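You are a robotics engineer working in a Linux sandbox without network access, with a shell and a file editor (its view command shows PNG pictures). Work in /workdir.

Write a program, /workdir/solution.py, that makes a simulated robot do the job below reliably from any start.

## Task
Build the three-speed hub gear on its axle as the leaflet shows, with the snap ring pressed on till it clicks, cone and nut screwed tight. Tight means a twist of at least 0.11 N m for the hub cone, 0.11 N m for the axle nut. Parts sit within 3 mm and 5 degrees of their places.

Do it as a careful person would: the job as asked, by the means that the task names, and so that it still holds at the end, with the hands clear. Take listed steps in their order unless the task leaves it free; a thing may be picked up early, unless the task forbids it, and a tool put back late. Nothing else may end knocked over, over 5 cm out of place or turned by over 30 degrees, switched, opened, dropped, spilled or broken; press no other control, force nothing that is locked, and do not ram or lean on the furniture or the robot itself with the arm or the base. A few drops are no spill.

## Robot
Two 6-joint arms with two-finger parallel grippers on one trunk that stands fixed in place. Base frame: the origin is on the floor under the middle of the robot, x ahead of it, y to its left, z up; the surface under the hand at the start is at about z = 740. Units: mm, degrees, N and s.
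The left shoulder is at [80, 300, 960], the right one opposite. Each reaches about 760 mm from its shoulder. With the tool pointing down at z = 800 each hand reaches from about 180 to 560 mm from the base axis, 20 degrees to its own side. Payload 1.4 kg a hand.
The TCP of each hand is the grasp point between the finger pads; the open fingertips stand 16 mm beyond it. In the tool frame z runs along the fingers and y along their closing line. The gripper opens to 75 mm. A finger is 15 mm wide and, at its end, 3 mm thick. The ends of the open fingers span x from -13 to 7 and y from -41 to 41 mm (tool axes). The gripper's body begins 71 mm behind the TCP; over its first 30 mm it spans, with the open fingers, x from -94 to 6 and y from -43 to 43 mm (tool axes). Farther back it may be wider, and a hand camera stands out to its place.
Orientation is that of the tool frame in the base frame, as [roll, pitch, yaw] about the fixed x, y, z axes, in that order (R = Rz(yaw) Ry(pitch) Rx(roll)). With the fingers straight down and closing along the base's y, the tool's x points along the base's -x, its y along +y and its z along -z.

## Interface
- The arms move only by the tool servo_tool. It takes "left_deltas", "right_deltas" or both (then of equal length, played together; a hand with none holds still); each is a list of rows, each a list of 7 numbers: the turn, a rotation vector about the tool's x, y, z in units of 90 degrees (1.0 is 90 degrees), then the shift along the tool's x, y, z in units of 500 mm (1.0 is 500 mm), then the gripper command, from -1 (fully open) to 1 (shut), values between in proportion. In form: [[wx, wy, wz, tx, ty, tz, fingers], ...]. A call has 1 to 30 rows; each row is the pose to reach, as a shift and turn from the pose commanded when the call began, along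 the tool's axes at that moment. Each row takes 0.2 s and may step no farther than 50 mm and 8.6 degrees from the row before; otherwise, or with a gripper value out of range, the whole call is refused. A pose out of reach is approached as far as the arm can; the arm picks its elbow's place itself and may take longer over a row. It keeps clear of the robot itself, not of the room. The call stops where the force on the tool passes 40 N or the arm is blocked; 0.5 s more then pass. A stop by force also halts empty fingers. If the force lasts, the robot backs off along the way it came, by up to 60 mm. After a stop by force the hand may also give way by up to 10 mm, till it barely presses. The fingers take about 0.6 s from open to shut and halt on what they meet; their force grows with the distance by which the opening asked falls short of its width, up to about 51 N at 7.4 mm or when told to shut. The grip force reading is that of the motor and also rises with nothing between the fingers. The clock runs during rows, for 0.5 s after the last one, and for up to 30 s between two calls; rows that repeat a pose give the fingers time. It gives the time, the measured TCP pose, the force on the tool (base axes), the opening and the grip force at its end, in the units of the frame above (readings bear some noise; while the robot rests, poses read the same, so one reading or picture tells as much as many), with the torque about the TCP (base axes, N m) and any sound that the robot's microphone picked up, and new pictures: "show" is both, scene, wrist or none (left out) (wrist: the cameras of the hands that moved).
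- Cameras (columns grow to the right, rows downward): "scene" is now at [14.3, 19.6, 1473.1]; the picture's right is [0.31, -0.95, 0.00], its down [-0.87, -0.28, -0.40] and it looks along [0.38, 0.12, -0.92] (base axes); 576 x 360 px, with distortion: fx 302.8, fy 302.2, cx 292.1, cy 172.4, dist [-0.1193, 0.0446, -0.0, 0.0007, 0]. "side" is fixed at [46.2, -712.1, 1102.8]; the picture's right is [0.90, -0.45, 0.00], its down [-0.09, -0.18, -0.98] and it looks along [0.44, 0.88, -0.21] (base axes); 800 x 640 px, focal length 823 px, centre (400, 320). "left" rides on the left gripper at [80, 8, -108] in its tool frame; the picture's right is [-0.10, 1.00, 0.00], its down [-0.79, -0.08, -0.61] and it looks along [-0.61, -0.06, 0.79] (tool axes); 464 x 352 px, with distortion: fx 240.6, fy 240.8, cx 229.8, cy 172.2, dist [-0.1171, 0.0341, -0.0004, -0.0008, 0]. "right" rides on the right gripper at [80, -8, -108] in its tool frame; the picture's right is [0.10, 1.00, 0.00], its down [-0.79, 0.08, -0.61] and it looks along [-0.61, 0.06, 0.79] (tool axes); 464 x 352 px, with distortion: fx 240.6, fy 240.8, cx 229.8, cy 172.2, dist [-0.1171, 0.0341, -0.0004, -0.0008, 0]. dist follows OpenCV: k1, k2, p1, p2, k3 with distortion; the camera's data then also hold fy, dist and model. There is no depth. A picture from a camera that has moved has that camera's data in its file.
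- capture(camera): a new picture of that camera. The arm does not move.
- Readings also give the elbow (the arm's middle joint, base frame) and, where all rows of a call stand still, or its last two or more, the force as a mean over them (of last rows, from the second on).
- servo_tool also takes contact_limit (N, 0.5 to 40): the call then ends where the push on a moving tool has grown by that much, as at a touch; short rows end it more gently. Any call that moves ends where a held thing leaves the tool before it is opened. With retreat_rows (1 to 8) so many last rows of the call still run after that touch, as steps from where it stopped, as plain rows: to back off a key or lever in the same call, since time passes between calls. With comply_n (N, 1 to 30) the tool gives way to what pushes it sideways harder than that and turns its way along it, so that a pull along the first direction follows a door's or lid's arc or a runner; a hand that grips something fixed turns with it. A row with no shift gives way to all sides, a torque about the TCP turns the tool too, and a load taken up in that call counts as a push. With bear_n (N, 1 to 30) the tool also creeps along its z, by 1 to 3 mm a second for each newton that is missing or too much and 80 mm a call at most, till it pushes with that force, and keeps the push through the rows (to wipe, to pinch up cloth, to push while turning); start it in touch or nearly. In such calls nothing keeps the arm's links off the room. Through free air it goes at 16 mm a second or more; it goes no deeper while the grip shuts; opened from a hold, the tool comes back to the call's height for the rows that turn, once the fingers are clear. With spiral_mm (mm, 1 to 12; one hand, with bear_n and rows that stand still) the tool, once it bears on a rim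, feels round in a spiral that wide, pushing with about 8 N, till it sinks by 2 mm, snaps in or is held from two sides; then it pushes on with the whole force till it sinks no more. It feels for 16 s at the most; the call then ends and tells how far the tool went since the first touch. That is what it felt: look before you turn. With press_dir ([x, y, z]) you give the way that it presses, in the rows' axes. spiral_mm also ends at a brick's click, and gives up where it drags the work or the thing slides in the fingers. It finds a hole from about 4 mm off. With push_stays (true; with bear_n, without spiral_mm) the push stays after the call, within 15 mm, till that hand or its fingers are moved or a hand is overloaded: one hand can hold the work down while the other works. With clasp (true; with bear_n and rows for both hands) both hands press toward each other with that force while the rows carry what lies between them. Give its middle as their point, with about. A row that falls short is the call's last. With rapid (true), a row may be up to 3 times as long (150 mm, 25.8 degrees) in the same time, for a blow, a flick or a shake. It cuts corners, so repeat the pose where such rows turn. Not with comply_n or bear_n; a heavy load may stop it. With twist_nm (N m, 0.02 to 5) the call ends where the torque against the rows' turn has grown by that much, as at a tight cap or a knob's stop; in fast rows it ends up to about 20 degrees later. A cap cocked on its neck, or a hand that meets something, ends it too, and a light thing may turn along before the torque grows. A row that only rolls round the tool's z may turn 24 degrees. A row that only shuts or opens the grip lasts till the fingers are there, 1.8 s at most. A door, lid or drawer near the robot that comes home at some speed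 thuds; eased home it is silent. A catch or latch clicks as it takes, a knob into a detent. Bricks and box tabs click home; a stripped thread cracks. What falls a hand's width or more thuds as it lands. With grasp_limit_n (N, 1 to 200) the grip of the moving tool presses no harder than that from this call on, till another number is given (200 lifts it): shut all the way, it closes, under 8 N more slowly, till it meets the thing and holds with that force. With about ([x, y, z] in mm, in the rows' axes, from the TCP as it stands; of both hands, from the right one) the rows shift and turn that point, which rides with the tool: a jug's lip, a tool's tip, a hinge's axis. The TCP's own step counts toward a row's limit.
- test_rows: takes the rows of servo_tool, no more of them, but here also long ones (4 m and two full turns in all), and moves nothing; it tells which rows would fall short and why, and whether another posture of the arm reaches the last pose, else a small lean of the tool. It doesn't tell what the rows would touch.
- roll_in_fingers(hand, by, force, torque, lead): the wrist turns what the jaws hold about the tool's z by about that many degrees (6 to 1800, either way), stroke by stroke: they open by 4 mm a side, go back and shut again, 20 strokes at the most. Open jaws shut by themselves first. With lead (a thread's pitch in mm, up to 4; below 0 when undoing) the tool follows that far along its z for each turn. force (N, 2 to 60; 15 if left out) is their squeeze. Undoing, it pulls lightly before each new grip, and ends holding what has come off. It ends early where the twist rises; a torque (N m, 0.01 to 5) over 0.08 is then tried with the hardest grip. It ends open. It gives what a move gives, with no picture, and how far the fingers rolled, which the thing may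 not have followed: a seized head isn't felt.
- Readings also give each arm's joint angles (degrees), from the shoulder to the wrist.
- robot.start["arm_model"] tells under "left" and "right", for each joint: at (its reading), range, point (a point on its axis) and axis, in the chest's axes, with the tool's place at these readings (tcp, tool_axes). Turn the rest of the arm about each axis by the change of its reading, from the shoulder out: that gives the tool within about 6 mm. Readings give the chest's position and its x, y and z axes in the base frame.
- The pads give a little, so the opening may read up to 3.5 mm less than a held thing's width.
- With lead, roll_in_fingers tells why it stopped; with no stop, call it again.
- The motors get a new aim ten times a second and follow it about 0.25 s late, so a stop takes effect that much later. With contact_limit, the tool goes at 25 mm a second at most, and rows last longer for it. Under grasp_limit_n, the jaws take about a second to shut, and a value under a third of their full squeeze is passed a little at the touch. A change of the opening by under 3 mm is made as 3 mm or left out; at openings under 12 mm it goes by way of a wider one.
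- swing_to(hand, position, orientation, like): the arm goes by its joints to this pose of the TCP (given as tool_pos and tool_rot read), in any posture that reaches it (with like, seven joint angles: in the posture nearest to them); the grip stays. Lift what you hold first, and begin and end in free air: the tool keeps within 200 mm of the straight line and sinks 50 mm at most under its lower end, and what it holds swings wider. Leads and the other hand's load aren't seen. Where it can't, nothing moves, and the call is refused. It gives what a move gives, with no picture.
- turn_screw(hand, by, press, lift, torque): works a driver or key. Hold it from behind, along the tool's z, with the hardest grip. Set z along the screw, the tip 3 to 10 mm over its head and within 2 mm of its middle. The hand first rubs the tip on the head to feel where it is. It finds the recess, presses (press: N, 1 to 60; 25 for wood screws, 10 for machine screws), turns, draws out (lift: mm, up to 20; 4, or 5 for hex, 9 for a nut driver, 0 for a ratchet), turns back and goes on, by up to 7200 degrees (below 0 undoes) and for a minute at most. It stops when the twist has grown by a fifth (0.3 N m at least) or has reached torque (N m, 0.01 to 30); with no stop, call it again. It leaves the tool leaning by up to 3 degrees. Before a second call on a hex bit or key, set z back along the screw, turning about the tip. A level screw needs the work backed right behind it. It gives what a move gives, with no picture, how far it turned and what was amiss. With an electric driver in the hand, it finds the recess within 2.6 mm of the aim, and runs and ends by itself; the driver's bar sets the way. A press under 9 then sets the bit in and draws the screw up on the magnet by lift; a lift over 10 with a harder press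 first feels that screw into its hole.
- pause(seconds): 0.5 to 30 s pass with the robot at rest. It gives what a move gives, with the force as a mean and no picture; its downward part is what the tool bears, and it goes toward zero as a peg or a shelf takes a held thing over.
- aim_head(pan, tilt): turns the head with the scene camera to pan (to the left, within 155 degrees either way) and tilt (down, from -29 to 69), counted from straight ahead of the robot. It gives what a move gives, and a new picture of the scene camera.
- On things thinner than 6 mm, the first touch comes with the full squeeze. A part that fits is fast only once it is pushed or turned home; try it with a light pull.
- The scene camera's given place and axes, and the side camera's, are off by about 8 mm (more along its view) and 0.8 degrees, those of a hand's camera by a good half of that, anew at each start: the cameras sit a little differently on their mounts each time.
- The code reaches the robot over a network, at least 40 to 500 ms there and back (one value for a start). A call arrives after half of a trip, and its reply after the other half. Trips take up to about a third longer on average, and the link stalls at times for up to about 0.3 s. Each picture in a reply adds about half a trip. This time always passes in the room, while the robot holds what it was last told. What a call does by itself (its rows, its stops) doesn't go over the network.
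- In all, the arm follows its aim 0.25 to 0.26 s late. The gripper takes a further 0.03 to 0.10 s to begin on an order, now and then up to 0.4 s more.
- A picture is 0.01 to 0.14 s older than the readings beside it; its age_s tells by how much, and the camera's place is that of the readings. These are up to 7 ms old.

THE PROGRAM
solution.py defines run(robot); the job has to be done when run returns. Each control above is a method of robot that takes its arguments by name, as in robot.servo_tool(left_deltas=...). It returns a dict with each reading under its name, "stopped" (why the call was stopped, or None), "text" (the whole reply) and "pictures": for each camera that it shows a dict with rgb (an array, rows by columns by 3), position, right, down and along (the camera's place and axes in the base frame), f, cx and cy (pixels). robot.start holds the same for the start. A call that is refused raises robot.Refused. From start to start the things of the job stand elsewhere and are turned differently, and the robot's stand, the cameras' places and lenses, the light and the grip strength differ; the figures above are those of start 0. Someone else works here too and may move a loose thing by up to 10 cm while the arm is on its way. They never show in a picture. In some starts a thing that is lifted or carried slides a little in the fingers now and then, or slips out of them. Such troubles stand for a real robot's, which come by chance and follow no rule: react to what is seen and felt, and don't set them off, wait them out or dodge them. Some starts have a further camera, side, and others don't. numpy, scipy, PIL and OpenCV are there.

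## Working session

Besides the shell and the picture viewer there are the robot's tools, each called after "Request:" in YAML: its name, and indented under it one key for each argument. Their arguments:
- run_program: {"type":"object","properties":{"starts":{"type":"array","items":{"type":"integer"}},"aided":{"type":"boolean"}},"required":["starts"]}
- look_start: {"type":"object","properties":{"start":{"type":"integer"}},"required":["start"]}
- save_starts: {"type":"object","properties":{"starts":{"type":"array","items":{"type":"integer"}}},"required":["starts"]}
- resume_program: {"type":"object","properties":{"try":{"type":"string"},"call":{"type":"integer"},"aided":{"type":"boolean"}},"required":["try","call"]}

Start 0 reads:
clock: 0.0
left_tool_pos: [400.0, 298.6, 885.1]
left_tool_rot: [-179.6, 0.4, 179.4]
left_wrist_force: [-1.5, -0.1, -0.4]
left_wrist_torque: [0.02, -0.04, -0.02]
left_opening: 75.0
left_gripper_force: 0.0
left_joint angles: [0.1, 27.0, 0.0, 92.7, 59.8, 89.6, -0.5]
left_elbow: [200.0, 300.1, 1194.9]
right_tool_pos: [399.7, -301.4, 884.5]
right_tool_rot: [-179.6, 0.3, -179.4]
right_wrist_force: [-1.1, 0.0, 0.7]
right_wrist_torque: [-0.01, 0.02, 0.01]
right_opening: 75.0
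right_gripper_force: 0.0
right_joint angles: [0.0, 27.0, 0.0, 92.9, 59.8, 90.4, -0.6]
right_elbow: [200.1, -300.1, 1194.9]
chest position: [0.1, -0.2, 960.0]
chest axes: [[1.0, 0.0, 0.0], [0.0, 1.0, 0.0], [0.0, 0.0, 1.0]]
head pan, tilt: [18.0, 66.2]
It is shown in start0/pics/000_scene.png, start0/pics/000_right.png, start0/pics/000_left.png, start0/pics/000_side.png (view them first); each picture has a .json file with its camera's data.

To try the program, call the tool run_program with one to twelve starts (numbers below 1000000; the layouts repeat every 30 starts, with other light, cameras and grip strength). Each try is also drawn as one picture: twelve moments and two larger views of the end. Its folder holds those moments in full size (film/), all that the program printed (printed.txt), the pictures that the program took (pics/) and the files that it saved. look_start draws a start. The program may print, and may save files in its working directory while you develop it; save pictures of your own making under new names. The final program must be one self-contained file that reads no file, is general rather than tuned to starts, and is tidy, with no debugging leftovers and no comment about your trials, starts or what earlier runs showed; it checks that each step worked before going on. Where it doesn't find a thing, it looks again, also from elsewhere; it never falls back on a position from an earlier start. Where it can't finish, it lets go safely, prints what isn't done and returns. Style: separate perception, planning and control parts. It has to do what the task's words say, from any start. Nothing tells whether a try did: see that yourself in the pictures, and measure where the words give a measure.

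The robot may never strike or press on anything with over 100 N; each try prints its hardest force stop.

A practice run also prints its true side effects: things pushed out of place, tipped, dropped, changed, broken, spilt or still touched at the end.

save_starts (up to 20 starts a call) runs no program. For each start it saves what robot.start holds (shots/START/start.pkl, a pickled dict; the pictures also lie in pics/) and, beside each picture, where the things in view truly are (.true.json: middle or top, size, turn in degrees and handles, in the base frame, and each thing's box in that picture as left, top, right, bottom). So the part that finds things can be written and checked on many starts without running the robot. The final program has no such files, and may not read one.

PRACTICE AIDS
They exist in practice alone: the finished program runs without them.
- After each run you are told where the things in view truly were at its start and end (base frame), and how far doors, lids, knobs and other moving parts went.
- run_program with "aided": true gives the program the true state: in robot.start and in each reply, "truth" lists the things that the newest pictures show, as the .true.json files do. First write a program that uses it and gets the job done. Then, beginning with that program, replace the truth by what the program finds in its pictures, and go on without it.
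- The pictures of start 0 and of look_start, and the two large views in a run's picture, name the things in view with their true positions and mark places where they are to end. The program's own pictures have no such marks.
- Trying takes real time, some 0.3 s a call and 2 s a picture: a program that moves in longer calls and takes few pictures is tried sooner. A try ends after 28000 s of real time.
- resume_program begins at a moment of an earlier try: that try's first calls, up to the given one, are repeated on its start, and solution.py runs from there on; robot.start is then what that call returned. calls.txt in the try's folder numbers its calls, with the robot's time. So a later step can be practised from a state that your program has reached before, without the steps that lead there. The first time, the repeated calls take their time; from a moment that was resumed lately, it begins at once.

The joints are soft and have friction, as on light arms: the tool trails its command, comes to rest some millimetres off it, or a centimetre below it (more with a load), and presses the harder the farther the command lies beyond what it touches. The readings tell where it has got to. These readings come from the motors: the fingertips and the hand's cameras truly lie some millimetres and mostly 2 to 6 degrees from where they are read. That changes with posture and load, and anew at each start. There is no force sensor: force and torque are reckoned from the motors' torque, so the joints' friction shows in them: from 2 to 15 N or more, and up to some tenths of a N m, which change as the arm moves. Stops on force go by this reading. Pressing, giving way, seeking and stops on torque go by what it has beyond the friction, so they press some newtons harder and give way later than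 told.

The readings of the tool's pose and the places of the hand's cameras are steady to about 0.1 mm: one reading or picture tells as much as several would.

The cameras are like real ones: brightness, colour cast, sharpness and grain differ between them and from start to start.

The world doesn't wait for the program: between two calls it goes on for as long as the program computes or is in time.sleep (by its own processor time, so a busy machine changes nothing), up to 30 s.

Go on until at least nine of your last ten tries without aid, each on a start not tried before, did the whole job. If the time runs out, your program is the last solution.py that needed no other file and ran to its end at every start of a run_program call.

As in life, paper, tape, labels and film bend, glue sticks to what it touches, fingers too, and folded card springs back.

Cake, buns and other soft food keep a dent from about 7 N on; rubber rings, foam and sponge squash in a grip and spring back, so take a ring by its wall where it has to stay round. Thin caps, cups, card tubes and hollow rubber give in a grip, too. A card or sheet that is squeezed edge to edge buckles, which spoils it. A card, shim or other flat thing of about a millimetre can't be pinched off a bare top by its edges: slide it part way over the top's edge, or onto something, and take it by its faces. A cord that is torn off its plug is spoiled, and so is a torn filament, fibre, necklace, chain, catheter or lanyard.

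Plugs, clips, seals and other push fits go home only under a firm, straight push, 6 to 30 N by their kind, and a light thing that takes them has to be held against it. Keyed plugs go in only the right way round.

```bash
cd /workdir && ls -laR . | head -50 && cat start0/pics/*.json; nproc; free -g; python3 -c "import sys,numpy,scipy,cv2,PIL;print(sys.version,numpy.__version__,scipy.__version__,cv2.__version__,PIL.__version__)"; pip list 2>/dev/null
```

```text
.:
total 16
drwxr-xr-x  4 agent agent 4096 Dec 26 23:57 .
drwxr-xr-x 22 root  root  4096 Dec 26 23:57 ..
drwxr-xr-x  2 agent agent 4096 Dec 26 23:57 pics
drwxr-xr-x  3 agent agent 4096 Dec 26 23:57 start0

./pics:
total 8
drwxr-xr-x 2 agent agent 4096 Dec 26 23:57 .
drwxr-xr-x 4 agent agent 4096 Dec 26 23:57 ..

./start0:
total 12
drwxr-xr-x 3 agent agent 4096 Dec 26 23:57 .
drwxr-xr-x 4 agent agent 4096 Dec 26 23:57 ..
drwxr-xr-x 2 agent agent 4096 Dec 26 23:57 pics

./start0/pics:
total 1412
drwxr-xr-x 2 agent agent   4096 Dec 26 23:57 .
drwxr-xr-x 3 agent agent   4096 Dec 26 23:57 ..
-rw-r--r-- 1 agent agent    275 Jan  1  1970 000_left.json
-rw-r--r-- 1 agent agent 232782 Jan  1  1970 000_left.png
-rw-r--r-- 1 agent agent    277 Jan  1  1970 000_right.json
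-rw-r--r-- 1 agent agent 233124 Jan  1  1970 000_right.png
-rw-r--r-- 1 agent agent    268 Jan  1  1970 000_scene.json
-rw-r--r-- 1 agent agent 287450 Jan  1  1970 000_scene.png
-rw-r--r-- 1 agent agent    195 Jan  1  1970 000_side.json
-rw-r--r-- 1 agent agent 660491 Jan  1  1970 000_side.png
{"position": [319.6, 308.5, 992.6], "right": [0.1092, 0.994, -0.0048], "down": [0.7809, -0.0829, 0.6191], "along": [0.615, -0.0713, -0.7853], "f": 240.6, "cx": 229.8, "cy": 172.2, "fy": 240.8, "dist": [-0.1171, 0.0341, -0.0004, -0.0008, 0], "model": "radial", "age_s": 0.091}{"position": [319.2, -308.8, 991.6], "right": [-0.1066, 0.9943, -0.0065], "down": [0.7823, 0.0878, 0.6167], "along": [0.6137, 0.0607, -0.7872], "f": 240.6, "cx": 229.8, "cy": 172.2, "fy": 240.8, "dist": [-0.1171, 0.0341, -0.0004, -0.0008, 0], "model": "radial", "age_s": 0.092}{"position": [14.3, 19.6, 1473.1], "right": [0.3092, -0.951, 0.0], "down": [-0.8703, -0.2829, -0.4032], "along": [0.3835, 0.1247, -0.9151], "f": 302.8, "cx": 292.1, "cy": 172.4, "fy": 302.2, "dist": [-0.1193, 0.0446, -0.0, 0.0007, 0], "model": "radial", "age_s": 0.08}{"position": [46.2, -712.1, 1102.8], "right": [0.8954, -0.4453, 0.0], "down": [-0.0915, -0.184, -0.9787], "along": [0.4358, 0.8763, -0.2055], "f": 822.6, "cx": 400.0, "cy": 320.0, "age_s": 0.092}2
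               total        used        free      shared  buff/cache   available
Mem:               3           0           3           0           0           3
Swap:              0           0           0
3.13.15 (main, Aug  5 2026, 12:25:43) [GCC 15.3.0] 2.3.5 1.16.1 4.12.0 12.3.0
```

View /workdir/start0/pics/000_scene.png

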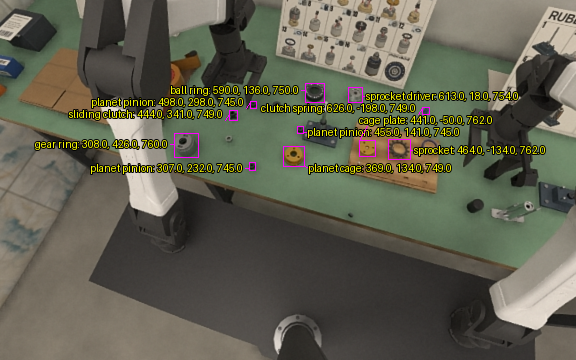

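View /workdir/start0/pics/000_right.png

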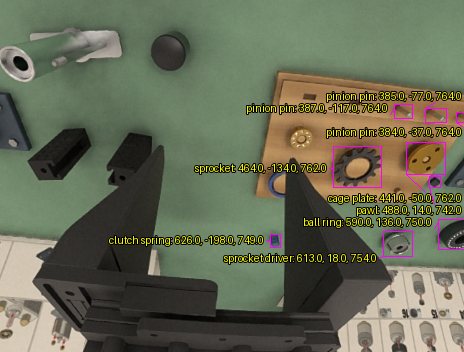

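View /workdir/start0/pics/000_left.png

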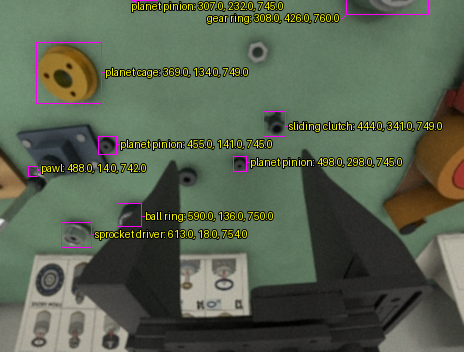

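View /workdir/start0/pics/000_side.png

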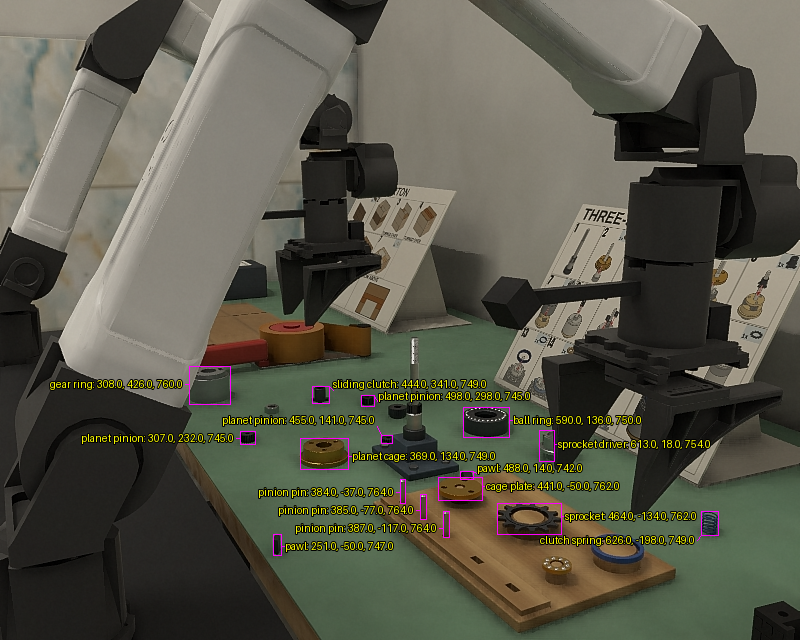

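Request:
save_starts:
  starts: [0,1,2,3,4,5,6,7,8,9,10,11,12,13,14,15,16,17,18,19]

```text
shots/0: start.pkl, pics/000_scene.true.json, pics/000_right.true.json, pics/000_left.true.json, pics/000_side.true.json
shots/1: start.pkl, pics/000_scene.true.json, pics/000_right.true.json, pics/000_left.true.json, pics/000_side.true.json
shots/2: start.pkl, pics/000_scene.true.json, pics/000_right.true.json, pics/000_left.true.json, pics/000_side.true.json
shots/3: start.pkl, pics/000_scene.true.json, pics/000_right.true.json, pics/000_left.true.json, pics/000_side.true.json
shots/4: start.pkl, pics/000_scene.true.json, pics/000_right.true.json, pics/000_left.true.json, pics/000_side.true.json
shots/5: start.pkl, pics/000_scene.true.json, pics/000_right.true.json, pics/000_left.true.json, pics/000_side.true.json
shots/6: start.pkl, pics/000_scene.true.json, pics/000_right.true.json, pics/000_left.true.json, pics/000_side.true.json
shots/7: start.pkl, pics/000_scene.true.json, pics/000_right.true.json, pics/000_left.true.json, pics/000_side.true.json
shots/8: start.pkl, pics/000_scene.true.json, pics/000_right.true.json, pics/000_left.true.json, pics/000_side.true.json
shots/9: start.pkl, pics/000_scene.true.json, pics/000_right.true.json, pics/000_left.true.json, pics/000_side.true.json
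shots/10: start.pkl, pics/000_scene.true.json, pics/000_right.true.json, pics/000_left.true.json, pics/000_side.true.json
shots/11: start.pkl, pics/000_scene.true.json, pics/000_right.true.json, pics/000_left.true.json, pics/000_side.true.json
shots/12: start.pkl, pics/000_scene.true.json, pics/000_right.true.json, pics/000_left.true.json, pics/000_side.true.json
shots/13: start.pkl, pics/000_scene.true.json, pics/000_right.true.json, pics/000_left.true.json, pics/000_side.true.json
shots/14: start.pkl, pics/000_scene.true.json, pics/000_right.true.json, pics/000_left.true.json, pics/000_side.true.json
shots/15: start.pkl, pics/000_scene.true.json, pics/000_right.true.json, pics/000_left.true.json, pics/000_side.true.json
shots/16: start.pkl, pics/000_scene.true.json, pics/000_right.true.json, pics/000_left.true.json, pics/000_side.true.json
shots/17: start.pkl, pics/000_scene.true.json, pics/000_right.true.json, pics/000_left.true.json, pics/000_side.true.json
shots/18: start.pkl, pics/000_scene.true.json, pics/000_right.true.json, pics/000_left.true.json, pics/000_side.true.json
shots/19: start.pkl, pics/000_scene.true.json, pics/000_right.true.json, pics/000_left.true.json, pics/000_side.true.json
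```

```bash
cd /workdir && ls -R shots | head -40; cat shots/0/pics/*scene.true.json
```

```text
shots:
0
1
10
11
12
13
14
15
16
17
18
19
2
3
4
5
6
7
8
9

shots/0:
pics
start.pkl

shots/0/pics:
000_left.json
000_left.png
000_left.true.json
000_right.json
000_right.png
000_right.true.json
000_scene.json
000_scene.png
000_scene.true.json
000_side.json
000_side.png
000_side.true.json

{"time_s": 0.0, "things": [{"name": "planet cage", "centre": [369.0, 134.0, 749.0], "size": [56.0, 56.0, 18.0], "yaw": -79.0, "tilt": 0, "foot_top_z": [740.0, 758.0], "box": [283, 146, 304, 166]}, {"name": "pinion pin", "centre": [384.0, -37.0, 764.0], "size": [5.0, 5.0, 28.0], "yaw": -88.0, "tilt": 0, "foot_top_z": [750.0, 778.0]}, {"name": "planet pinion", "centre": [455.0, 141.0, 745.0], "size": [15.0, 15.0, 10.0], "yaw": 22.0, "tilt": 0, "foot_top_z": [740.0, 750.0], "box": [297, 126, 303, 133]}, {"name": "pinion pin", "centre": [385.0, -77.0, 764.0], "size": [5.0, 5.0, 28.0], "yaw": -88.0, "tilt": 0, "foot_top_z": [750.0, 778.0]}, {"name": "planet pinion", "centre": [498.0, 298.0, 745.0], "size": [15.0, 15.0, 10.0], "yaw": 144.0, "tilt": 0, "foot_top_z": [740.0, 750.0], "box": [250, 101, 256, 108]}, {"name": "pinion pin", "centre": [387.0, -117.0, 764.0], "size": [5.0, 5.0, 28.0], "yaw": -88.0, "tilt": 0, "foot_top_z": [750.0, 778.0]}, {"name": "planet pinion", "centre": [307.0, 232.0, 745.0], "size": [15.0, 15.0, 10.0], "yaw": 96.0, "tilt": 0, "foot_top_z": [740.0, 750.0], "box": [249, 162, 255, 170]}, {"name": "cage plate", "centre": [441.0, -50.0, 762.0], "size": [44.0, 44.0, 5.0], "yaw": -48.0, "tilt": 0, "foot_top_z": [760.0, 765.0], "box": [359, 140, 375, 156]}, {"name": "sliding clutch", "centre": [444.0, 341.0, 749.0], "size": [24.0, 24.0, 19.0], "yaw": 67.0, "tilt": 0, "foot_top_z":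 [740.0, 759.0], "box": [229, 110, 237, 120]}, {"name": "gear ring", "centre": [308.0, 426.0, 760.0], "size": [56.0, 56.0, 40.0], "yaw": -89.0, "tilt": 0, "foot_top_z": [740.0, 780.0], "box": [174, 133, 198, 157]}, {"name": "clutch spring", "centre": [626.0, -198.0, 749.0], "size": [14.0, 14.0, 18.0], "yaw": -124.0, "tilt": 0, "foot_top_z": [740.0, 758.0], "box": [422, 107, 429, 114]}, {"name": "pawl", "centre": [251.0, -50.0, 747.0], "size": [12.0, 5.0, 14.0], "yaw": -121.0, "tilt": 0, "foot_top_z": [740.0, 754.0]}, {"name": "pawl", "centre": [488.0, 14.0, 742.0], "size": [12.0, 5.0, 14.0], "yaw": 155.0, "tilt": 90, "foot_top_z": [740.0, 745.0]}, {"name": "ball ring", "centre": [590.0, 136.0, 750.0], "size": [58.0, 58.0, 20.0], "yaw": -142.0, "tilt": 0, "foot_top_z": [740.0, 760.0], "box": [305, 83, 324, 102]}, {"name": "sprocket driver", "centre": [613.0, 18.0, 754.0], "size": [43.0, 43.0, 28.0], "yaw": 65.0, "tilt": 0, "foot_top_z": [740.0, 768.0], "box": [348, 87, 362, 102]}, {"name": "sprocket", "centre": [464.0, -134.0, 762.0], "size": [57.0, 58.0, 5.0], "yaw": -78.0, "tilt": 0, "foot_top_z": [760.0, 765.0], "box": [388, 139, 410, 159]}]}
```

Request:
save_starts:
  starts: [20,21,22,23,24,25,26,27,28,29,30,31,32,33,34,35,36,37,38,39]

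```text
shots/20: start.pkl, pics/000_scene.true.json, pics/000_right.true.json, pics/000_left.true.json, pics/000_side.true.json
shots/21: start.pkl, pics/000_scene.true.json, pics/000_right.true.json, pics/000_left.true.json, pics/000_side.true.json
shots/22: start.pkl, pics/000_scene.true.json, pics/000_right.true.json, pics/000_left.true.json, pics/000_side.true.json
shots/23: start.pkl, pics/000_scene.true.json, pics/000_right.true.json, pics/000_left.true.json, pics/000_side.true.json
shots/24: start.pkl, pics/000_scene.true.json, pics/000_right.true.json, pics/000_left.true.json, pics/000_side.true.json
shots/25: start.pkl, pics/000_scene.true.json, pics/000_right.true.json, pics/000_left.true.json, pics/000_side.true.json
shots/26: start.pkl, pics/000_scene.true.json, pics/000_right.true.json, pics/000_left.true.json, pics/000_side.true.json
shots/27: start.pkl, pics/000_scene.true.json, pics/000_right.true.json, pics/000_left.true.json, pics/000_side.true.json
shots/28: start.pkl, pics/000_scene.true.json, pics/000_right.true.json, pics/000_left.true.json, pics/000_side.true.json
shots/29: start.pkl, pics/000_scene.true.json, pics/000_right.true.json, pics/000_left.true.json, pics/000_side.true.json
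shots/30: start.pkl, pics/000_scene.true.json, pics/000_right.true.json, pics/000_left.true.json, pics/000_side.true.json
shots/31: start.pkl, pics/000_scene.true.json, pics/000_right.true.json, pics/000_left.true.json, pics/000_side.true.json
shots/32: start.pkl, pics/000_scene.true.json, pics/000_right.true.json, pics/000_left.true.json, pics/000_side.true.json
shots/33: start.pkl, pics/000_scene.true.json, pics/000_right.true.json, pics/000_left.true.json, pics/000_side.true.json
shots/34: start.pkl, pics/000_scene.true.json, pics/000_right.true.json, pics/000_left.true.json, pics/000_side.true.json
shots/35: start.pkl, pics/000_scene.true.json, pics/000_right.true.json, pics/000_left.true.json, pics/000_side.true.json
shots/36: start.pkl, pics/000_scene.true.json, pics/000_right.true.json, pics/000_left.true.json, pics/000_side.true.json
shots/37: start.pkl, pics/000_scene.true.json, pics/000_right.true.json, pics/000_left.true.json, pics/000_side.true.json
shots/38: start.pkl, pics/000_scene.true.json, pics/000_right.true.json, pics/000_left.true.json, pics/000_side.true.json
shots/39: start.pkl, pics/000_scene.true.json, pics/000_right.true.json, pics/000_left.true.json, pics/000_side.true.json
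```

```bash
cd /workdir && cat > show0.py <<'E'
import pickle,json,sys,glob
import numpy as np
s=pickle.load(open('shots/0/start.pkl','rb'))
for k,v in s.items():
    if k=='pictures':
        for c,p in v.items(): print(c,{a:(b.shape if hasattr(b,'shape') else b) for a,b in p.items()})
    else: print(k,':',v)
for c in ['side','left','right']:
    d=json.load(open(f'shots/0/pics/000_{c}.true.json'))
    print(c,[k for k in d], [t['name'] for t in d['things']])
names={}
for f in glob.glob('shots/*/pics/*.true.json'):
    for t in json.load(open(f))['things']:
        names.setdefault(t['name'],set()).update(t.keys())
for n,k in names.items(): print(n,k)
E
python3 show0.py
```

```text
stopped : None
text : clock: 0.0
left_tool_pos: [400.0, 298.6, 885.1]
left_tool_rot: [-179.6, 0.4, 179.4]
left_wrist_force: [-1.5, -0.1, -0.4]
left_wrist_torque: [0.02, -0.04, -0.02]
left_opening: 75.0
left_gripper_force: 0.0
left_joint angles: [0.1, 27.0, 0.0, 92.7, 59.8, 89.6, -0.5]
left_elbow: [200.0, 300.1, 1194.9]
right_tool_pos: [399.7, -301.4, 884.5]
right_tool_rot: [-179.6, 0.3, -179.4]
right_wrist_force: [-1.1, 0.0, 0.7]
right_wrist_torque: [-0.01, 0.02, 0.01]
right_opening: 75.0
right_gripper_force: 0.0
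right_joint angles: [0.0, 27.0, 0.0, 92.9, 59.8, 90.4, -0.6]
right_elbow: [200.1, -300.1, 1194.9]
chest position: [0.1, -0.2, 960.0]
chest axes: [[1.0, 0.0, 0.0], [0.0, 1.0, 0.0], [0.0, 0.0, 1.0]]
head pan, tilt: [18.0, 66.2]
clock : 0.0
left_tool_pos : [400.0, 298.6, 885.1]
left_tool_rot : [-179.6, 0.4, 179.4]
left_wrist_force : [-1.5, -0.1, -0.4]
left_wrist_torque : [0.02, -0.04, -0.02]
left_opening : 75.0
left_gripper_force : 0.0
left_joint angles : [0.1, 27.0, 0.0, 92.7, 59.8, 89.6, -0.5]
left_elbow : [200.0, 300.1, 1194.9]
right_tool_pos : [399.7, -301.4, 884.5]
right_tool_rot : [-179.6, 0.3, -179.4]
right_wrist_force : [-1.1, 0.0, 0.7]
right_wrist_torque : [-0.01, 0.02, 0.01]
right_opening : 75.0
right_gripper_force : 0.0
right_joint angles : [0.0, 27.0, 0.0, 92.9, 59.8, 90.4, -0.6]
right_elbow : [200.1, -300.1, 1194.9]
chest position : [0.1, -0.2, 960.0]
chest axes : [[1.0, 0.0, 0.0], [0.0, 1.0, 0.0], [0.0, 0.0, 1.0]]
head pan, tilt : [18.0, 66.2]
scene {'position': (3,), 'right': (3,), 'down': (3,), 'along': (3,), 'f': 302.8, 'cx': 292.1, 'cy': 172.4, 'fy': 302.2, 'dist': (5,), 'model': 'radial', 'age_s': 0.08, 'rgb': (360, 576, 3)}
right {'position': (3,), 'right': (3,), 'down': (3,), 'along': (3,), 'f': 240.6, 'cx': 229.8, 'cy': 172.2, 'fy': 240.8, 'dist': (5,), 'model': 'radial', 'age_s': 0.092, 'rgb': (352, 464, 3)}
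left {'position': (3,), 'right': (3,), 'down': (3,), 'along': (3,), 'f': 240.6, 'cx': 229.8, 'cy': 172.2, 'fy': 240.8, 'dist': (5,), 'model': 'radial', 'age_s': 0.091, 'rgb': (352, 464, 3)}
side {'position': (3,), 'right': (3,), 'down': (3,), 'along': (3,), 'f': 822.6, 'cx': 400.0, 'cy': 320.0, 'age_s': 0.092, 'rgb': (640, 800, 3)}
arm_model : {'left': {'at': [0.11, 26.99, 0.0, 92.75, 59.84, 89.63, -0.52], 'range': [[-148.0, 173.0], [-88.0, 118.0], [0.0, 0.0], [2.0, 175.0], [-88.0, 88.0], [2.0, 178.0], [-118.0, 118.0]], 'point': [[60.0, 300.0, -40.9], [80.0, 299.9, 0.0], [80.0, 299.9, 0.0], [199.8, 299.7, 235.3], [442.3, 299.3, 165.8], [482.4, 299.2, 92.1], [443.1, 299.1, 56.5]], 'axis': [[0.0, 0.0, -1.0], [0.0018, 1.0, 0.0], [0.0, 0.0, 0.0], [0.0018, 1.0, 0.0], [0.0018, 1.0, 0.0], [1.0, -0.0018, 0.0075], [-0.0075, 0.0064, 1.0]], 'slides': [False, False, False, False, False, False, False], 'tcp': [400.1, 298.7, -74.8], 'tool_axes': [[-0.9999, 0.0108, -0.0075], [0.0109, 0.9999, -0.0063], [0.0075, -0.0064, -1.0]]}, 'right': {'at': [0.01, 27.04, 0.0, 92.86, 59.76, 90.38, -0.58], 'range': [[-148.0, 173.0], [-88.0, 118.0], [0.0, 0.0], [2.0, 175.0], [-88.0, 88.0], [2.0, 178.0], [-118.0, 118.0]], 'point': [[60.0, -300.0, -40.9], [80.0, -300.0, 0.0], [80.0, -300.0, 0.0], [200.0, -299.9, 235.1], [442.3, -299.9, 165.0], [482.3, -299.9, 91.3], [443.0, -300.2, 55.8]], 'axis': [[0.0, 0.0, 1.0], [-0.0002, 1.0, 0.0], [0.0, 0.0, 0.0], [-0.0002, 1.0, 0.0], [-0.0002, 1.0, 0.0], [-1.0, -0.0002, -0.006], [0.006, -0.0066, -1.0]], 'slides': [False, False, False, False, False, False, False], 'tcp': [399.8, -301.5, -75.5], 'tool_axes': [[-0.9999, -0.0103, -0.006], [-0.0103, 0.9999, -0.0066], [0.006, -0.0066, -1.0]]}}
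side ['time_s', 'things'] ['planet cage', 'pinion pin', 'planet pinion', 'pinion pin', 'planet pinion', 'pinion pin', 'planet pinion', 'cage plate', 'sliding clutch', 'gear ring', 'clutch spring', 'pawl', 'pawl', 'ball ring', 'sprocket driver', 'sprocket']
left ['time_s', 'things'] ['planet cage', 'pinion pin', 'planet pinion', 'pinion pin', 'planet pinion', 'pinion pin', 'planet pinion', 'cage plate', 'sliding clutch', 'gear ring', 'clutch spring', 'pawl', 'pawl', 'ball ring', 'sprocket driver', 'sprocket']
right ['time_s', 'things'] ['planet cage', 'pinion pin', 'planet pinion', 'pinion pin', 'planet pinion', 'pinion pin', 'planet pinion', 'cage plate', 'sliding clutch', 'gear ring', 'clutch spring', 'pawl', 'pawl', 'ball ring', 'sprocket driver', 'sprocket']
planet cage {'box', 'foot_top_z', 'name', 'centre', 'yaw', 'tilt', 'size'}
pinion pin {'box', 'foot_top_z', 'name', 'centre', 'yaw', 'tilt', 'size'}
planet pinion {'box', 'foot_top_z', 'name', 'centre', 'yaw', 'tilt', 'size'}
cage plate {'box', 'foot_top_z', 'name', 'centre', 'yaw', 'tilt', 'size'}
sliding clutch {'box', 'foot_top_z', 'name', 'centre', 'yaw', 'tilt', 'size'}
gear ring {'box', 'foot_top_z', 'name', 'centre', 'yaw', 'tilt', 'size'}
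clutch spring {'box', 'foot_top_z', 'name', 'centre', 'yaw', 'tilt', 'size'}
pawl {'box', 'foot_top_z', 'name', 'centre', 'yaw', 'tilt', 'size'}
ball ring {'box', 'foot_top_z', 'name', 'centre', 'yaw', 'tilt', 'size'}
sprocket driver {'box', 'foot_top_z', 'name', 'centre', 'yaw', 'tilt', 'size'}
sprocket {'box', 'foot_top_z', 'name', 'centre', 'yaw', 'tilt', 'size'}
hub ball race {'box', 'foot_top_z', 'name', 'centre', 'yaw', 'tilt', 'size'}
```

```bash
cd /workdir && cat > show1.py <<'E'
import pickle,json,sys,glob
import numpy as np
for i in range(31):
    T={}
    for c in ['scene','side','left','right']:
        try: d=json.load(open(f'shots/{i}/pics/000_{c}.true.json'))
        except: print('no',c);continue
        for t in d['things']: T[(t['name'],tuple(t['centre']))]=t
    s=pickle.load(open(f'shots/{i}/start.pkl','rb'))
    print('--',i,list(s['pictures']),s['left_tool_pos'],s['right_tool_pos'],s['head pan, tilt'],s['chest position'])
    print('; '.join(f"{t['name']} {[int(x) for x in t['centre']]} y{t['yaw']:.0f}"+(f" T{t['tilt']}" if t['tilt'] else '') for t in T.values()))
E
python3 show1.py
```

```text
-- 0 ['scene', 'right', 'left', 'side'] [400.0, 298.6, 885.1] [399.7, -301.4, 884.5] [18.0, 66.2] [0.1, -0.2, 960.0]
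planet cage [369, 134, 749] y-79; pinion pin [384, -37, 764] y-88; planet pinion [455, 141, 745] y22; pinion pin [385, -77, 764] y-88; planet pinion [498, 298, 745] y144; pinion pin [387, -117, 764] y-88; planet pinion [307, 232, 745] y96; cage plate [441, -50, 762] y-48; sliding clutch [444, 341, 749] y67; gear ring [308, 426, 760] y-89; clutch spring [626, -198, 749] y-124; pawl [251, -50, 747] y-121; pawl [488, 14, 742] y155 T90; ball ring [590, 136, 750] y-142; sprocket driver [613, 18, 754] y65; sprocket [464, -134, 762] y-78
-- 1 ['scene', 'right', 'left', 'side'] [400.1, 299.3, 884.4] [400.1, -302.0, 884.6] [13.5, 64.9] [0.1, -0.0, 960.0]
planet cage [572, 182, 749] y-8; pinion pin [519, -59, 764] y-91; planet pinion [473, 349, 745] y-81; pinion pin [518, -99, 764] y-91; planet pinion [537, 116, 745] y142; pinion pin [517, -139, 764] y-91; planet pinion [410, 172, 745] y109; cage plate [575, -75, 762] y-51; sliding clutch [307, 317, 749] y-84; gear ring [399, -34, 760] y84; clutch spring [445, 178, 749] y21; pawl [376, 57, 747] y-54; pawl [303, -143, 747] y113; ball ring [578, 284, 750] y7; sprocket driver [596, 62, 754] y52; sprocket [594, -160, 762] y-81
-- 2 ['scene', 'right', 'left', 'side'] [400.4, 302.0, 885.1] [400.3, -301.5, 884.3] [-6.4, 62.4] [-0.1, -0.1, 960.0]
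planet cage [395, 32, 749] y-176; pinion pin [373, -157, 764] y-98; planet pinion [292, -167, 745] y90; pinion pin [368, -197, 764] y-98; planet pinion [585, 96, 745] y103; pinion pin [362, -237, 764] y-98; planet pinion [334, 294, 745] y16; cage plate [428, -181, 762] y-58; sliding clutch [422, 237, 749] y72; gear ring [291, -40, 760] y-23; clutch spring [553, -96, 749] y-45; pawl [510, -65, 747] y67; pawl [276, -253, 747] y149; ball ring [404, 162, 750] y-35; sprocket driver [309, 71, 754] y-140; sprocket [436, -267, 762] y-88
-- 3 ['scene', 'right', 'left', 'side'] [396.6, 299.0, 885.8] [399.7, -300.3, 884.5] [6.3, 63.4] [0.1, -0.1, 960.0]
planet cage [266, -22, 749] y-54; pinion pin [329, -181, 764] y-96; planet pinion [219, 151, 745] y-156; pinion pin [325, -220, 764] y-96; planet pinion [564, 6, 745] y46; pinion pin [321, -260, 764] y-96; planet pinion [284, 244, 745] y135; cage plate [385, -202, 762] y-56; sliding clutch [498, 90, 749] y52; gear ring [325, 157, 760] y160; clutch spring [453, 33, 749] y22; pawl [569, -162, 747] y-97; pawl [233, -291, 747] y-24; ball ring [550, 191, 750] y93; sprocket driver [561, -79, 754] y-180; sprocket [395, -288, 762] y-86
-- 4 ['scene', 'right', 'left', 'side'] [399.9, 301.3, 888.3] [398.2, -301.7, 885.5] [5.2, 62.9] [0.1, -0.0, 960.1]
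planet cage [263, 334, 749] y-109; pinion pin [340, -136, 764] y-92; planet pinion [286, -84, 745] y-31; pinion pin [339, -176, 764] y-92; planet pinion [236, 92, 745] y133; pinion pin [338, -216, 764] y-92; planet pinion [316, 269, 745] y-37; cage plate [397, -152, 762] y-52; sliding clutch [405, 125, 749] y28; gear ring [259, 187, 760] y139; clutch spring [606, 21, 749] y138; pawl [538, -265, 747] y-127; pawl [232, -89, 747] y-75; ball ring [546, 391, 750] y-89; sprocket driver [464, 71, 754] y112; sprocket [414, -237, 762] y-82
-- 5 ['scene', 'right', 'left', 'side'] [399.8, 301.2, 885.0] [400.4, -302.1, 884.1] [10.8, 60.7] [-0.0, -0.2, 960.1]
planet cage [480, 249, 749] y31; pinion pin [463, -105, 764] y-91; planet pinion [306, 267, 745] y30; pinion pin [462, -145, 764] y-91; planet pinion [575, 312, 745] y115; pinion pin [461, -185, 764] y-91; planet pinion [625, 331, 745] y138; cage plate [520, -122, 762] y-51; sliding clutch [384, -52, 749] y173; gear ring [454, 114, 760] y-36; clutch spring [391, -97, 749] y-20; pawl [605, -48, 747] y-37; pawl [696, -207, 747] y92; ball ring [606, 216, 750] y131; sprocket driver [369, 89, 754] y82; sprocket [538, -207, 762] y-81
-- 6 ['scene', 'right', 'left', 'side'] [400.6, 300.1, 884.6] [400.3, -300.9, 884.4] [2.9, 49.6] [-0.1, -0.0, 959.9]
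planet cage [683, 88, 749] y-172; pinion pin [451, -70, 764] y-94; planet pinion [456, 74, 745] y14; pinion pin [449, -110, 764] y-94; planet pinion [569, 125, 745] y-54; pinion pin [446, -150, 764] y-94; planet pinion [542, 181, 745] y137; cage plate [507, -89, 762] y-54; sliding clutch [620, 93, 749] y-128; gear ring [664, -39, 760] y-9; clutch spring [630, -222, 749] y-59; pawl [341, -162, 747] y148; pawl [313, -228, 747] y-96; ball ring [542, 275, 750] y133; sprocket driver [349, -36, 754] y69; sprocket [522, -174, 762] y-84
-- 7 ['scene', 'right', 'left', 'side'] [399.6, 299.5, 885.2] [400.0, -298.6, 884.6] [15.1, 65.5] [0.2, -0.0, 960.0]
planet cage [419, 467, 749] y4; pinion pin [408, -53, 764] y-79; planet pinion [459, 178, 745] y7; pinion pin [415, -92, 764] y-79; planet pinion [495, 415, 745] y170; pinion pin [423, -132, 764] y-79; planet pinion [409, 254, 745] y-51; cage plate [467, -57, 762] y-39; sliding clutch [577, 180, 749] y129; gear ring [616, 107, 760] y-147; clutch spring [590, -122, 747] y-80 T90; pawl [502, 207, 747] y-110; pawl [527, 50, 747] y-2; ball ring [383, 331, 750] y-65; sprocket driver [437, 89, 754] y-156; sprocket [502, -136, 762] y-69
-- 8 ['scene', 'right', 'left', 'side'] [400.6, 298.9, 885.3] [399.8, -299.2, 884.7] [-48.8, 51.6] [-0.2, -0.1, 960.1]
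planet cage [535, -372, 749] y-19; pinion pin [350, -369, 764] y-126; planet pinion [732, -333, 745] y-147; pinion pin [326, -401, 764] y-126; planet pinion [592, -65, 745] y75; pinion pin [303, -434, 764] y-126; planet pinion [515, -284, 745] y19; cage plate [387, -415, 762] y-86; sliding clutch [453, -54, 749] y-139; gear ring [265, -308, 760] y153; clutch spring [365, -262, 749] y-97; pawl [139, -460, 747] y128; pawl [197, -424, 747] y-7; ball ring [540, -129, 750] y180; sprocket driver [661, -116, 754] y-35; sprocket [353, -495, 762] y-116
-- 9 ['scene', 'right', 'left', 'side'] [400.5, 300.7, 885.0] [400.0, -301.3, 884.8] [-8.6, 55.3] [0.1, -0.0, 959.8]
planet cage [385, -179, 749] y127; pinion pin [472, -92, 764] y-90; planet pinion [392, 206, 745] y75; pinion pin [472, -132, 764] y-90; planet pinion [333, 52, 745] y-1; pinion pin [472, -172, 764] y-90; planet pinion [531, 345, 745] y-159; cage plate [529, -107, 762] y-50; sliding clutch [469, 402, 749] y-37; gear ring [649, -12, 760] y-164; clutch spring [582, 3, 749] y51; pawl [684, -83, 747] y164; pawl [647, -190, 747] y127; ball ring [566, 203, 750] y53; sprocket driver [395, 123, 754] y-156; sprocket [549, -191, 762] y-80
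-- 10 ['scene', 'right', 'left', 'side'] [400.2, 299.7, 885.1] [400.0, -300.7, 884.8] [5.7, 60.4] [0.2, -0.2, 960.1]
planet cage [433, 324, 749] y-6; pinion pin [410, -40, 764] y-92; planet pinion [382, 418, 745] y-31; pinion pin [409, -80, 764] y-92; planet pinion [344, 382, 745] y-174; pinion pin [408, -120, 764] y-92; planet pinion [591, 445, 745] y-35; cage plate [467, -57, 762] y-52; sliding clutch [578, 222, 749] y-129; gear ring [528, 338, 760] y28; clutch spring [521, 74, 749] y-138; pawl [603, -46, 747] y-23; pawl [307, -194, 747] y15; ball ring [335, -30, 750] y-91; sprocket driver [510, 182, 754] y-148; sprocket [484, -142, 762] y-82
-- 11 ['scene', 'right', 'left', 'side'] [400.5, 300.0, 884.8] [400.3, -301.2, 884.5] [-1.9, 60.3] [-0.1, -0.0, 960.1]
planet cage [381, 212, 749] y-99; pinion pin [441, -41, 764] y-96; planet pinion [585, 177, 745] y-171; pinion pin [436, -81, 764] y-96; planet pinion [407, 36, 745] y-166; pinion pin [432, -121, 764] y-96; planet pinion [355, 326, 745] y130; cage plate [496, -63, 762] y-56; sliding clutch [272, 200, 749] y-167; gear ring [385, 119, 760] y149; pawl [564, 136, 747] y-5; pawl [333, 26, 747] y-101; ball ring [538, 68, 750] y-89; sprocket driver [561, 428, 754] y-127; sprocket [506, -149, 762] y-86; hub ball race [465, -225, 762] y-96
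-- 12 ['scene', 'right', 'left', 'side'] [400.1, 301.5, 884.8] [400.3, -301.1, 884.6] [14.4, 67.5] [0.1, 0.1, 959.9]
planet cage [549, 148, 749] y12; pinion pin [312, -7, 764] y-90; planet pinion [514, 308, 745] y143; pinion pin [312, -47, 764] y-90; planet pinion [455, 170, 745] y-151; pinion pin [312, -87, 764] y-90; planet pinion [307, 247, 745] y-6; cage plate [369, -22, 762] y-50; sliding clutch [481, 100, 749] y118; gear ring [298, 349, 760] y126; clutch spring [556, 5, 749] y113; pawl [445, 41, 747] y-22; ball ring [586, 352, 750] y-26; sprocket driver [410, 425, 754] y-70; sprocket [389, -107, 762] y-80; hub ball race [356, -187, 762] y-90
-- 13 ['scene', 'right', 'left', 'side'] [400.3, 301.7, 884.7] [400.3, -301.2, 884.4] [-14.4, 56.9] [-0.1, -0.1, 960.1]
planet cage [458, 233, 749] y137; pinion pin [322, -115, 764] y-94; planet pinion [332, -40, 745] y56; pinion pin [319, -155, 764] y-94; planet pinion [252, -60, 745] y-45; pinion pin [317, -195, 764] y-94; planet pinion [553, 177, 745] y-117; cage plate [378, -134, 762] y-54; sliding clutch [512, 337, 749] y-36; gear ring [581, -110, 760] y66; clutch spring [495, -394, 749] y147; pawl [462, -54, 747] y96; pawl [411, -425, 747] y-22; ball ring [564, 98, 750] y162; sprocket driver [349, 61, 754] y53; sprocket [392, -220, 762] y-84
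-- 14 ['scene', 'right', 'left', 'side'] [400.5, 301.3, 885.1] [400.1, -301.3, 884.8] [1.7, 57.3] [-0.1, 0.0, 959.8]
planet cage [514, 319, 749] y137; pinion pin [349, 23, 764] y-97; planet pinion [395, 417, 745] y84; pinion pin [344, -17, 764] y-97; planet pinion [298, 444, 745] y114; pinion pin [339, -56, 764] y-97; planet pinion [461, 216, 745] y6; cage plate [404, 1, 762] y-57; sliding clutch [449, 485, 749] y47; gear ring [596, 407, 760] y87; clutch spring [572, 232, 749] y-76; pawl [343, 86, 747] y157; pawl [527, 15, 747] y-36; ball ring [616, 117, 750] y91; sprocket driver [549, -104, 754] y19; sprocket [413, -86, 762] y-87
-- 15 ['scene', 'right', 'left', 'side'] [400.8, 301.5, 885.0] [400.0, -301.9, 884.5] [24.7, 54.4] [-0.0, -0.0, 960.0]
planet cage [608, -2, 749] y56; pinion pin [365, -24, 764] y-79; planet pinion [376, 264, 745] y0; pinion pin [372, -64, 764] y-79; planet pinion [594, 71, 745] y150; pinion pin [380, -103, 764] y-79; planet pinion [346, 378, 745] y94; cage plate [424, -29, 762] y-39; sliding clutch [427, 155, 749] y-146; gear ring [336, 166, 760] y-27; clutch spring [413, 96, 749] y-9; pawl [634, -103, 747] y119; pawl [677, -172, 747] y41; ball ring [538, 379, 750] y-76; sprocket driver [533, 193, 754] y-55; sprocket [459, -108, 762] y-69
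-- 16 ['scene', 'right', 'left', 'side'] [400.4, 300.9, 884.5] [400.3, -301.1, 884.5] [8.3, 68.8] [-0.0, -0.0, 960.0]
planet cage [358, 176, 749] y74; pinion pin [374, -184, 764] y-82; planet pinion [534, 34, 745] y-90; pinion pin [379, -224, 764] y-82; planet pinion [373, 306, 745] y-15; pinion pin [385, -263, 764] y-82; planet pinion [521, 325, 745] y135; cage plate [433, -191, 762] y-42; sliding clutch [495, 61, 749] y96; gear ring [570, -39, 760] y-125; clutch spring [538, 108, 749] y-107; pawl [335, 29, 747] y16; pawl [387, -53, 747] y-156; ball ring [309, -84, 750] y57; sprocket driver [569, 190, 754] y-114; sprocket [464, -272, 762] y-72
-- 17 ['scene', 'right', 'left', 'side'] [400.1, 301.4, 885.3] [400.2, -299.1, 884.7] [16.3, 64.2] [-0.0, -0.1, 960.0]
planet cage [338, 392, 749] y61; pinion pin [415, -31, 764] y-88; planet pinion [385, 50, 745] y1; pinion pin [417, -71, 764] y-88; planet pinion [546, 39, 745] y-177; pinion pin [418, -111, 764] y-88; planet pinion [297, 88, 745] y55; cage plate [473, -44, 762] y-48; sliding clutch [649, 378, 749] y-159; gear ring [496, 339, 760] y-65; clutch spring [601, -30, 749] y88; pawl [338, -68, 747] y127; pawl [477, -292, 747] y155; ball ring [576, 224, 750] y-92; sprocket driver [493, 439, 754] y-180; sprocket [496, -128, 762] y-78
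-- 18 ['scene', 'right', 'left', 'side'] [399.6, 300.0, 884.5] [400.5, -299.0, 884.6] [10.9, 64.5] [0.0, 0.1, 960.1]
planet cage [439, 298, 749] y56; pinion pin [291, -75, 764] y-78; planet pinion [429, 377, 745] y10; pinion pin [299, -114, 764] y-78; planet pinion [497, 89, 745] y131; pinion pin [308, -154, 764] y-78; planet pinion [300, 444, 745] y-41; cage plate [350, -78, 762] y-38; sliding clutch [324, 372, 749] y0; gear ring [567, 200, 760] y126; clutch spring [613, 108, 749] y62; pawl [515, -47, 747] y-9; ball ring [272, 136, 750] y-119; sprocket driver [362, 232, 754] y-174; sprocket [387, -156, 762] y-68; hub ball race [372, -242, 762] y-78
-- 19 ['scene', 'right', 'left', 'side'] [399.9, 301.3, 885.2] [400.1, -301.6, 884.6] [-23.8, 51.7] [-0.0, 0.0, 960.1]
planet cage [495, 197, 749] y135; pinion pin [391, -190, 764] y-90; planet pinion [489, 0, 745] y-150; pinion pin [391, -230, 764] y-90; planet pinion [417, -44, 745] y176; pinion pin [391, -270, 764] y-90; planet pinion [639, 310, 745] y170; cage plate [448, -205, 762] y-50; sliding clutch [391, 231, 749] y-104; gear ring [381, 18, 760] y-148; clutch spring [623, -136, 749] y54; pawl [321, -380, 747] y61; pawl [305, -282, 747] y-73; ball ring [564, 96, 750] y-52; sprocket driver [595, -241, 754] y-10; sprocket [468, -290, 762] y-80
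-- 20 ['scene', 'right', 'left', 'side'] [400.5, 301.0, 884.9] [400.2, -301.4, 884.6] [7.1, 60.3] [-0.0, -0.0, 960.0]
planet cage [297, 371, 749] y173; pinion pin [384, 4, 764] y-100; planet pinion [543, 427, 745] y68; pinion pin [377, -36, 764] y-100; planet pinion [635, 456, 745] y-2; pinion pin [370, -75, 764] y-100; planet pinion [372, 372, 745] y-164; cage plate [438, -21, 762] y-60; sliding clutch [407, 449, 749] y-148; gear ring [524, 184, 760] y-70; clutch spring [369, 115, 749] y122; pawl [536, 54, 747] y102; pawl [465, 235, 747] y176; ball ring [426, 302, 750] y-156; sprocket driver [708, 476, 754] y95; sprocket [443, -107, 762] y-90
-- 21 ['scene', 'right', 'left', 'side'] [400.2, 299.5, 884.9] [399.8, -300.5, 884.6] [34.0, 63.6] [0.0, -0.1, 960.2]
planet cage [309, -14, 749] y142; pinion pin [391, 60, 764] y-90; planet pinion [417, 206, 745] y-114; pinion pin [391, 20, 764] y-90; planet pinion [601, 278, 745] y-98; pinion pin [391, -20, 764] y-90; planet pinion [293, 545, 745] y3; cage plate [448, 45, 762] y-50; sliding clutch [503, 177, 749] y-79; gear ring [586, 388, 760] y-68; clutch spring [563, 27, 749] y38; pawl [565, -28, 747] y148; pawl [319, 123, 747] y123; ball ring [422, 279, 750] y-33; sprocket driver [363, 454, 754] y-8; sprocket [468, -40, 762] y-80
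-- 22 ['scene', 'right', 'left', 'side'] [400.3, 302.1, 884.7] [400.0, -302.3, 884.4] [12.2, 63.2] [-0.0, 0.0, 959.9]
planet cage [367, 202, 749] y-143; pinion pin [340, -67, 764] y-83; planet pinion [385, 293, 745] y-172; pinion pin [345, -107, 764] y-83; planet pinion [286, 314, 745] y-116; pinion pin [351, -147, 764] y-83; planet pinion [333, 283, 745] y171; cage plate [399, -75, 762] y-43; sliding clutch [464, 270, 749] y-107; gear ring [562, -63, 760] y-72; clutch spring [251, -101, 749] y146; pawl [313, 89, 747] y-122; pawl [239, -34, 747] y154; ball ring [338, 437, 750] y164; sprocket driver [538, 341, 754] y149; sprocket [429, -156, 762] y-73
-- 23 ['scene', 'right', 'left', 'side'] [400.1, 302.3, 884.6] [399.9, -301.5, 884.7] [-0.4, 57.7] [-0.0, 0.1, 959.9]
planet cage [439, -180, 749] y-22; pinion pin [515, -107, 764] y-84; planet pinion [482, 48, 745] y-97; pinion pin [519, -147, 764] y-84; planet pinion [415, 301, 745] y19; pinion pin [524, -186, 764] y-84; planet pinion [606, 303, 745] y155; cage plate [573, -116, 762] y-44; sliding clutch [409, 155, 749] y-68; gear ring [421, -84, 760] y-176; clutch spring [590, -390, 749] y60; pawl [447, -352, 747] y65; pawl [355, -169, 747] y-113; ball ring [484, 177, 750] y55; sprocket driver [621, 37, 754] y-46; sprocket [602, -198, 762] y-74
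-- 24 ['scene', 'right', 'left', 'side'] [400.2, 302.2, 885.1] [400.6, -301.4, 884.4] [16.8, 61.9] [-0.1, 0.1, 960.0]
planet cage [536, 103, 749] y95; pinion pin [403, -47, 764] y-92; planet pinion [575, 398, 745] y-48; pinion pin [402, -87, 764] y-92; planet pinion [449, 343, 745] y-68; pinion pin [401, -127, 764] y-92; planet pinion [531, 166, 745] y63; cage plate [460, -64, 762] y-52; sliding clutch [500, 320, 749] y-119; gear ring [336, 231, 760] y42; clutch spring [411, 256, 749] y140; pawl [631, -55, 747] y-127; pawl [305, -249, 747] y48; ball ring [517, 235, 750] y-126; sprocket driver [391, 70, 754] y4; sprocket [477, -149, 762] y-82
-- 25 ['scene', 'right', 'left', 'side'] [400.3, 301.2, 885.1] [400.1, -299.8, 884.3] [21.7, 50.4] [-0.1, 0.1, 960.0]
planet cage [545, 80, 749] y6; pinion pin [382, -75, 764] y-87; planet pinion [524, 440, 745] y-131; pinion pin [384, -115, 764] y-87; planet pinion [351, 200, 745] y101; pinion pin [386, -155, 764] y-87; planet pinion [387, 105, 745] y44; cage plate [440, -88, 762] y-47; sliding clutch [292, 342, 749] y85; gear ring [383, 290, 760] y135; clutch spring [445, 306, 749] y0; pawl [522, -110, 757] y-165; pawl [583, -80, 747] y-100; ball ring [500, 345, 750] y90; sprocket driver [618, 283, 754] y88; sprocket [463, -171, 762] y-77
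-- 26 ['scene', 'right', 'left', 'side'] [399.8, 302.6, 885.0] [400.2, -301.3, 884.4] [-0.2, 52.1] [0.2, -0.0, 960.0]
planet cage [299, -166, 749] y-143; planet pinion [325, 40, 745] y-127; pinion pin [483, -239, 764] y-105; planet pinion [580, 58, 745] y49; pinion pin [472, -277, 764] y-105; planet pinion [477, 236, 745] y-98; cage plate [545, -230, 762] y-65; sliding clutch [330, 99, 749] y-148; gear ring [564, -20, 760] y-90; clutch spring [537, -498, 749] y-68; pawl [490, -482, 747] y67; pawl [498, -144, 742] y-94 T90; ball ring [558, 175, 750] y-103; sprocket driver [380, -44, 754] y-59; sprocket [541, -316, 762] y-95; hub ball race [488, -385, 762] y-105
-- 27 ['scene', 'right', 'left', 'side'] [400.1, 299.1, 884.5] [400.4, -301.6, 884.4] [30.7, 63.7] [0.0, 0.1, 960.0]
planet cage [292, 432, 749] y-11; pinion pin [319, 5, 764] y-99; planet pinion [251, 295, 745] y-128; pinion pin [313, -34, 764] y-99; planet pinion [204, 142, 745] y57; pinion pin [307, -74, 764] y-99; planet pinion [276, 185, 745] y-122; cage plate [374, -19, 762] y-59; sliding clutch [540, 109, 749] y98; gear ring [551, 262, 760] y-106; clutch spring [431, 188, 749] y-179; pawl [603, 4, 747] y-99; pawl [522, 9, 747] y49; ball ring [347, 94, 750] y42; sprocket driver [485, 363, 754] y119; sprocket [380, -105, 762] y-89
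-- 28 ['scene', 'right', 'left', 'side'] [400.1, 302.6, 885.1] [399.7, -301.9, 884.5] [4.3, 68.8] [0.0, -0.1, 960.0]
planet cage [285, 137, 749] y-175; pinion pin [375, -71, 764] y-85; planet pinion [340, 2, 745] y-174; pinion pin [379, -111, 764] y-85; planet pinion [327, -151, 745] y-9; pinion pin [382, -151, 764] y-85; planet pinion [257, 77, 745] y99; cage plate [433, -81, 762] y-45; sliding clutch [495, 149, 749] y-54; gear ring [463, 326, 760] y-141; clutch spring [413, 1, 758] y116; pawl [374, -323, 747] y-89; pawl [214, -344, 747] y-77; ball ring [315, 243, 750] y118; sprocket driver [487, 43, 754] y-60; sprocket [461, -163, 762] y-75
-- 29 ['scene', 'right', 'left', 'side'] [400.2, 302.7, 885.7] [399.9, -302.3, 884.5] [-3.0, 59.6] [0.1, -0.0, 960.0]
planet cage [373, -68, 749] y-6; pinion pin [439, -183, 764] y-96; planet pinion [655, 76, 745] y-168; pinion pin [434, -223, 764] y-96; planet pinion [483, 239, 745] y-141; pinion pin [429, -263, 764] y-96; planet pinion [396, 34, 745] y-102; cage plate [494, -205, 762] y-56; sliding clutch [455, 103, 749] y-3; gear ring [332, 169, 760] y128; clutch spring [584, -37, 749] y-80; pawl [328, -319, 747] y85; pawl [633, -154, 747] y52; ball ring [603, 223, 750] y116; sprocket driver [447, -100, 754] y-94; sprocket [504, -291, 762] y-86
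-- 30 ['scene', 'right', 'left', 'side'] [400.0, 302.0, 885.4] [399.7, -302.0, 884.4] [15.1, 62.5] [-0.0, -0.0, 960.1]
planet cage [369, 134, 749] y-79; pinion pin [384, -37, 764] y-88; planet pinion [455, 141, 745] y22; pinion pin [385, -77, 764] y-88; planet pinion [498, 298, 745] y144; pinion pin [387, -117, 764] y-88; planet pinion [307, 232, 745] y96; cage plate [441, -50, 762] y-48; sliding clutch [444, 341, 749] y67; gear ring [308, 426, 760] y-89; clutch spring [626, -198, 749] y-124; pawl [251, -50, 747] y-121; pawl [488, 14, 742] y155 T90; ball ring [590, 136, 750] y-142; sprocket driver [613, 18, 754] y65; sprocket [464, -134, 762] y-78
```

```bash
cd /workdir && python3 -c "
from PIL import Image
ims=[Image.open(f'shots/{i}/pics/000_scene.png') for i in range(12)]
W,H=ims[0].size
o=Image.new('RGB',(W*3,H*4))
for i,m in enumerate(ims): o.paste(m,((i%3)*W,(i//3)*H))
o.save('pics/m_scene.png')
"
```

```text
(no output)
```

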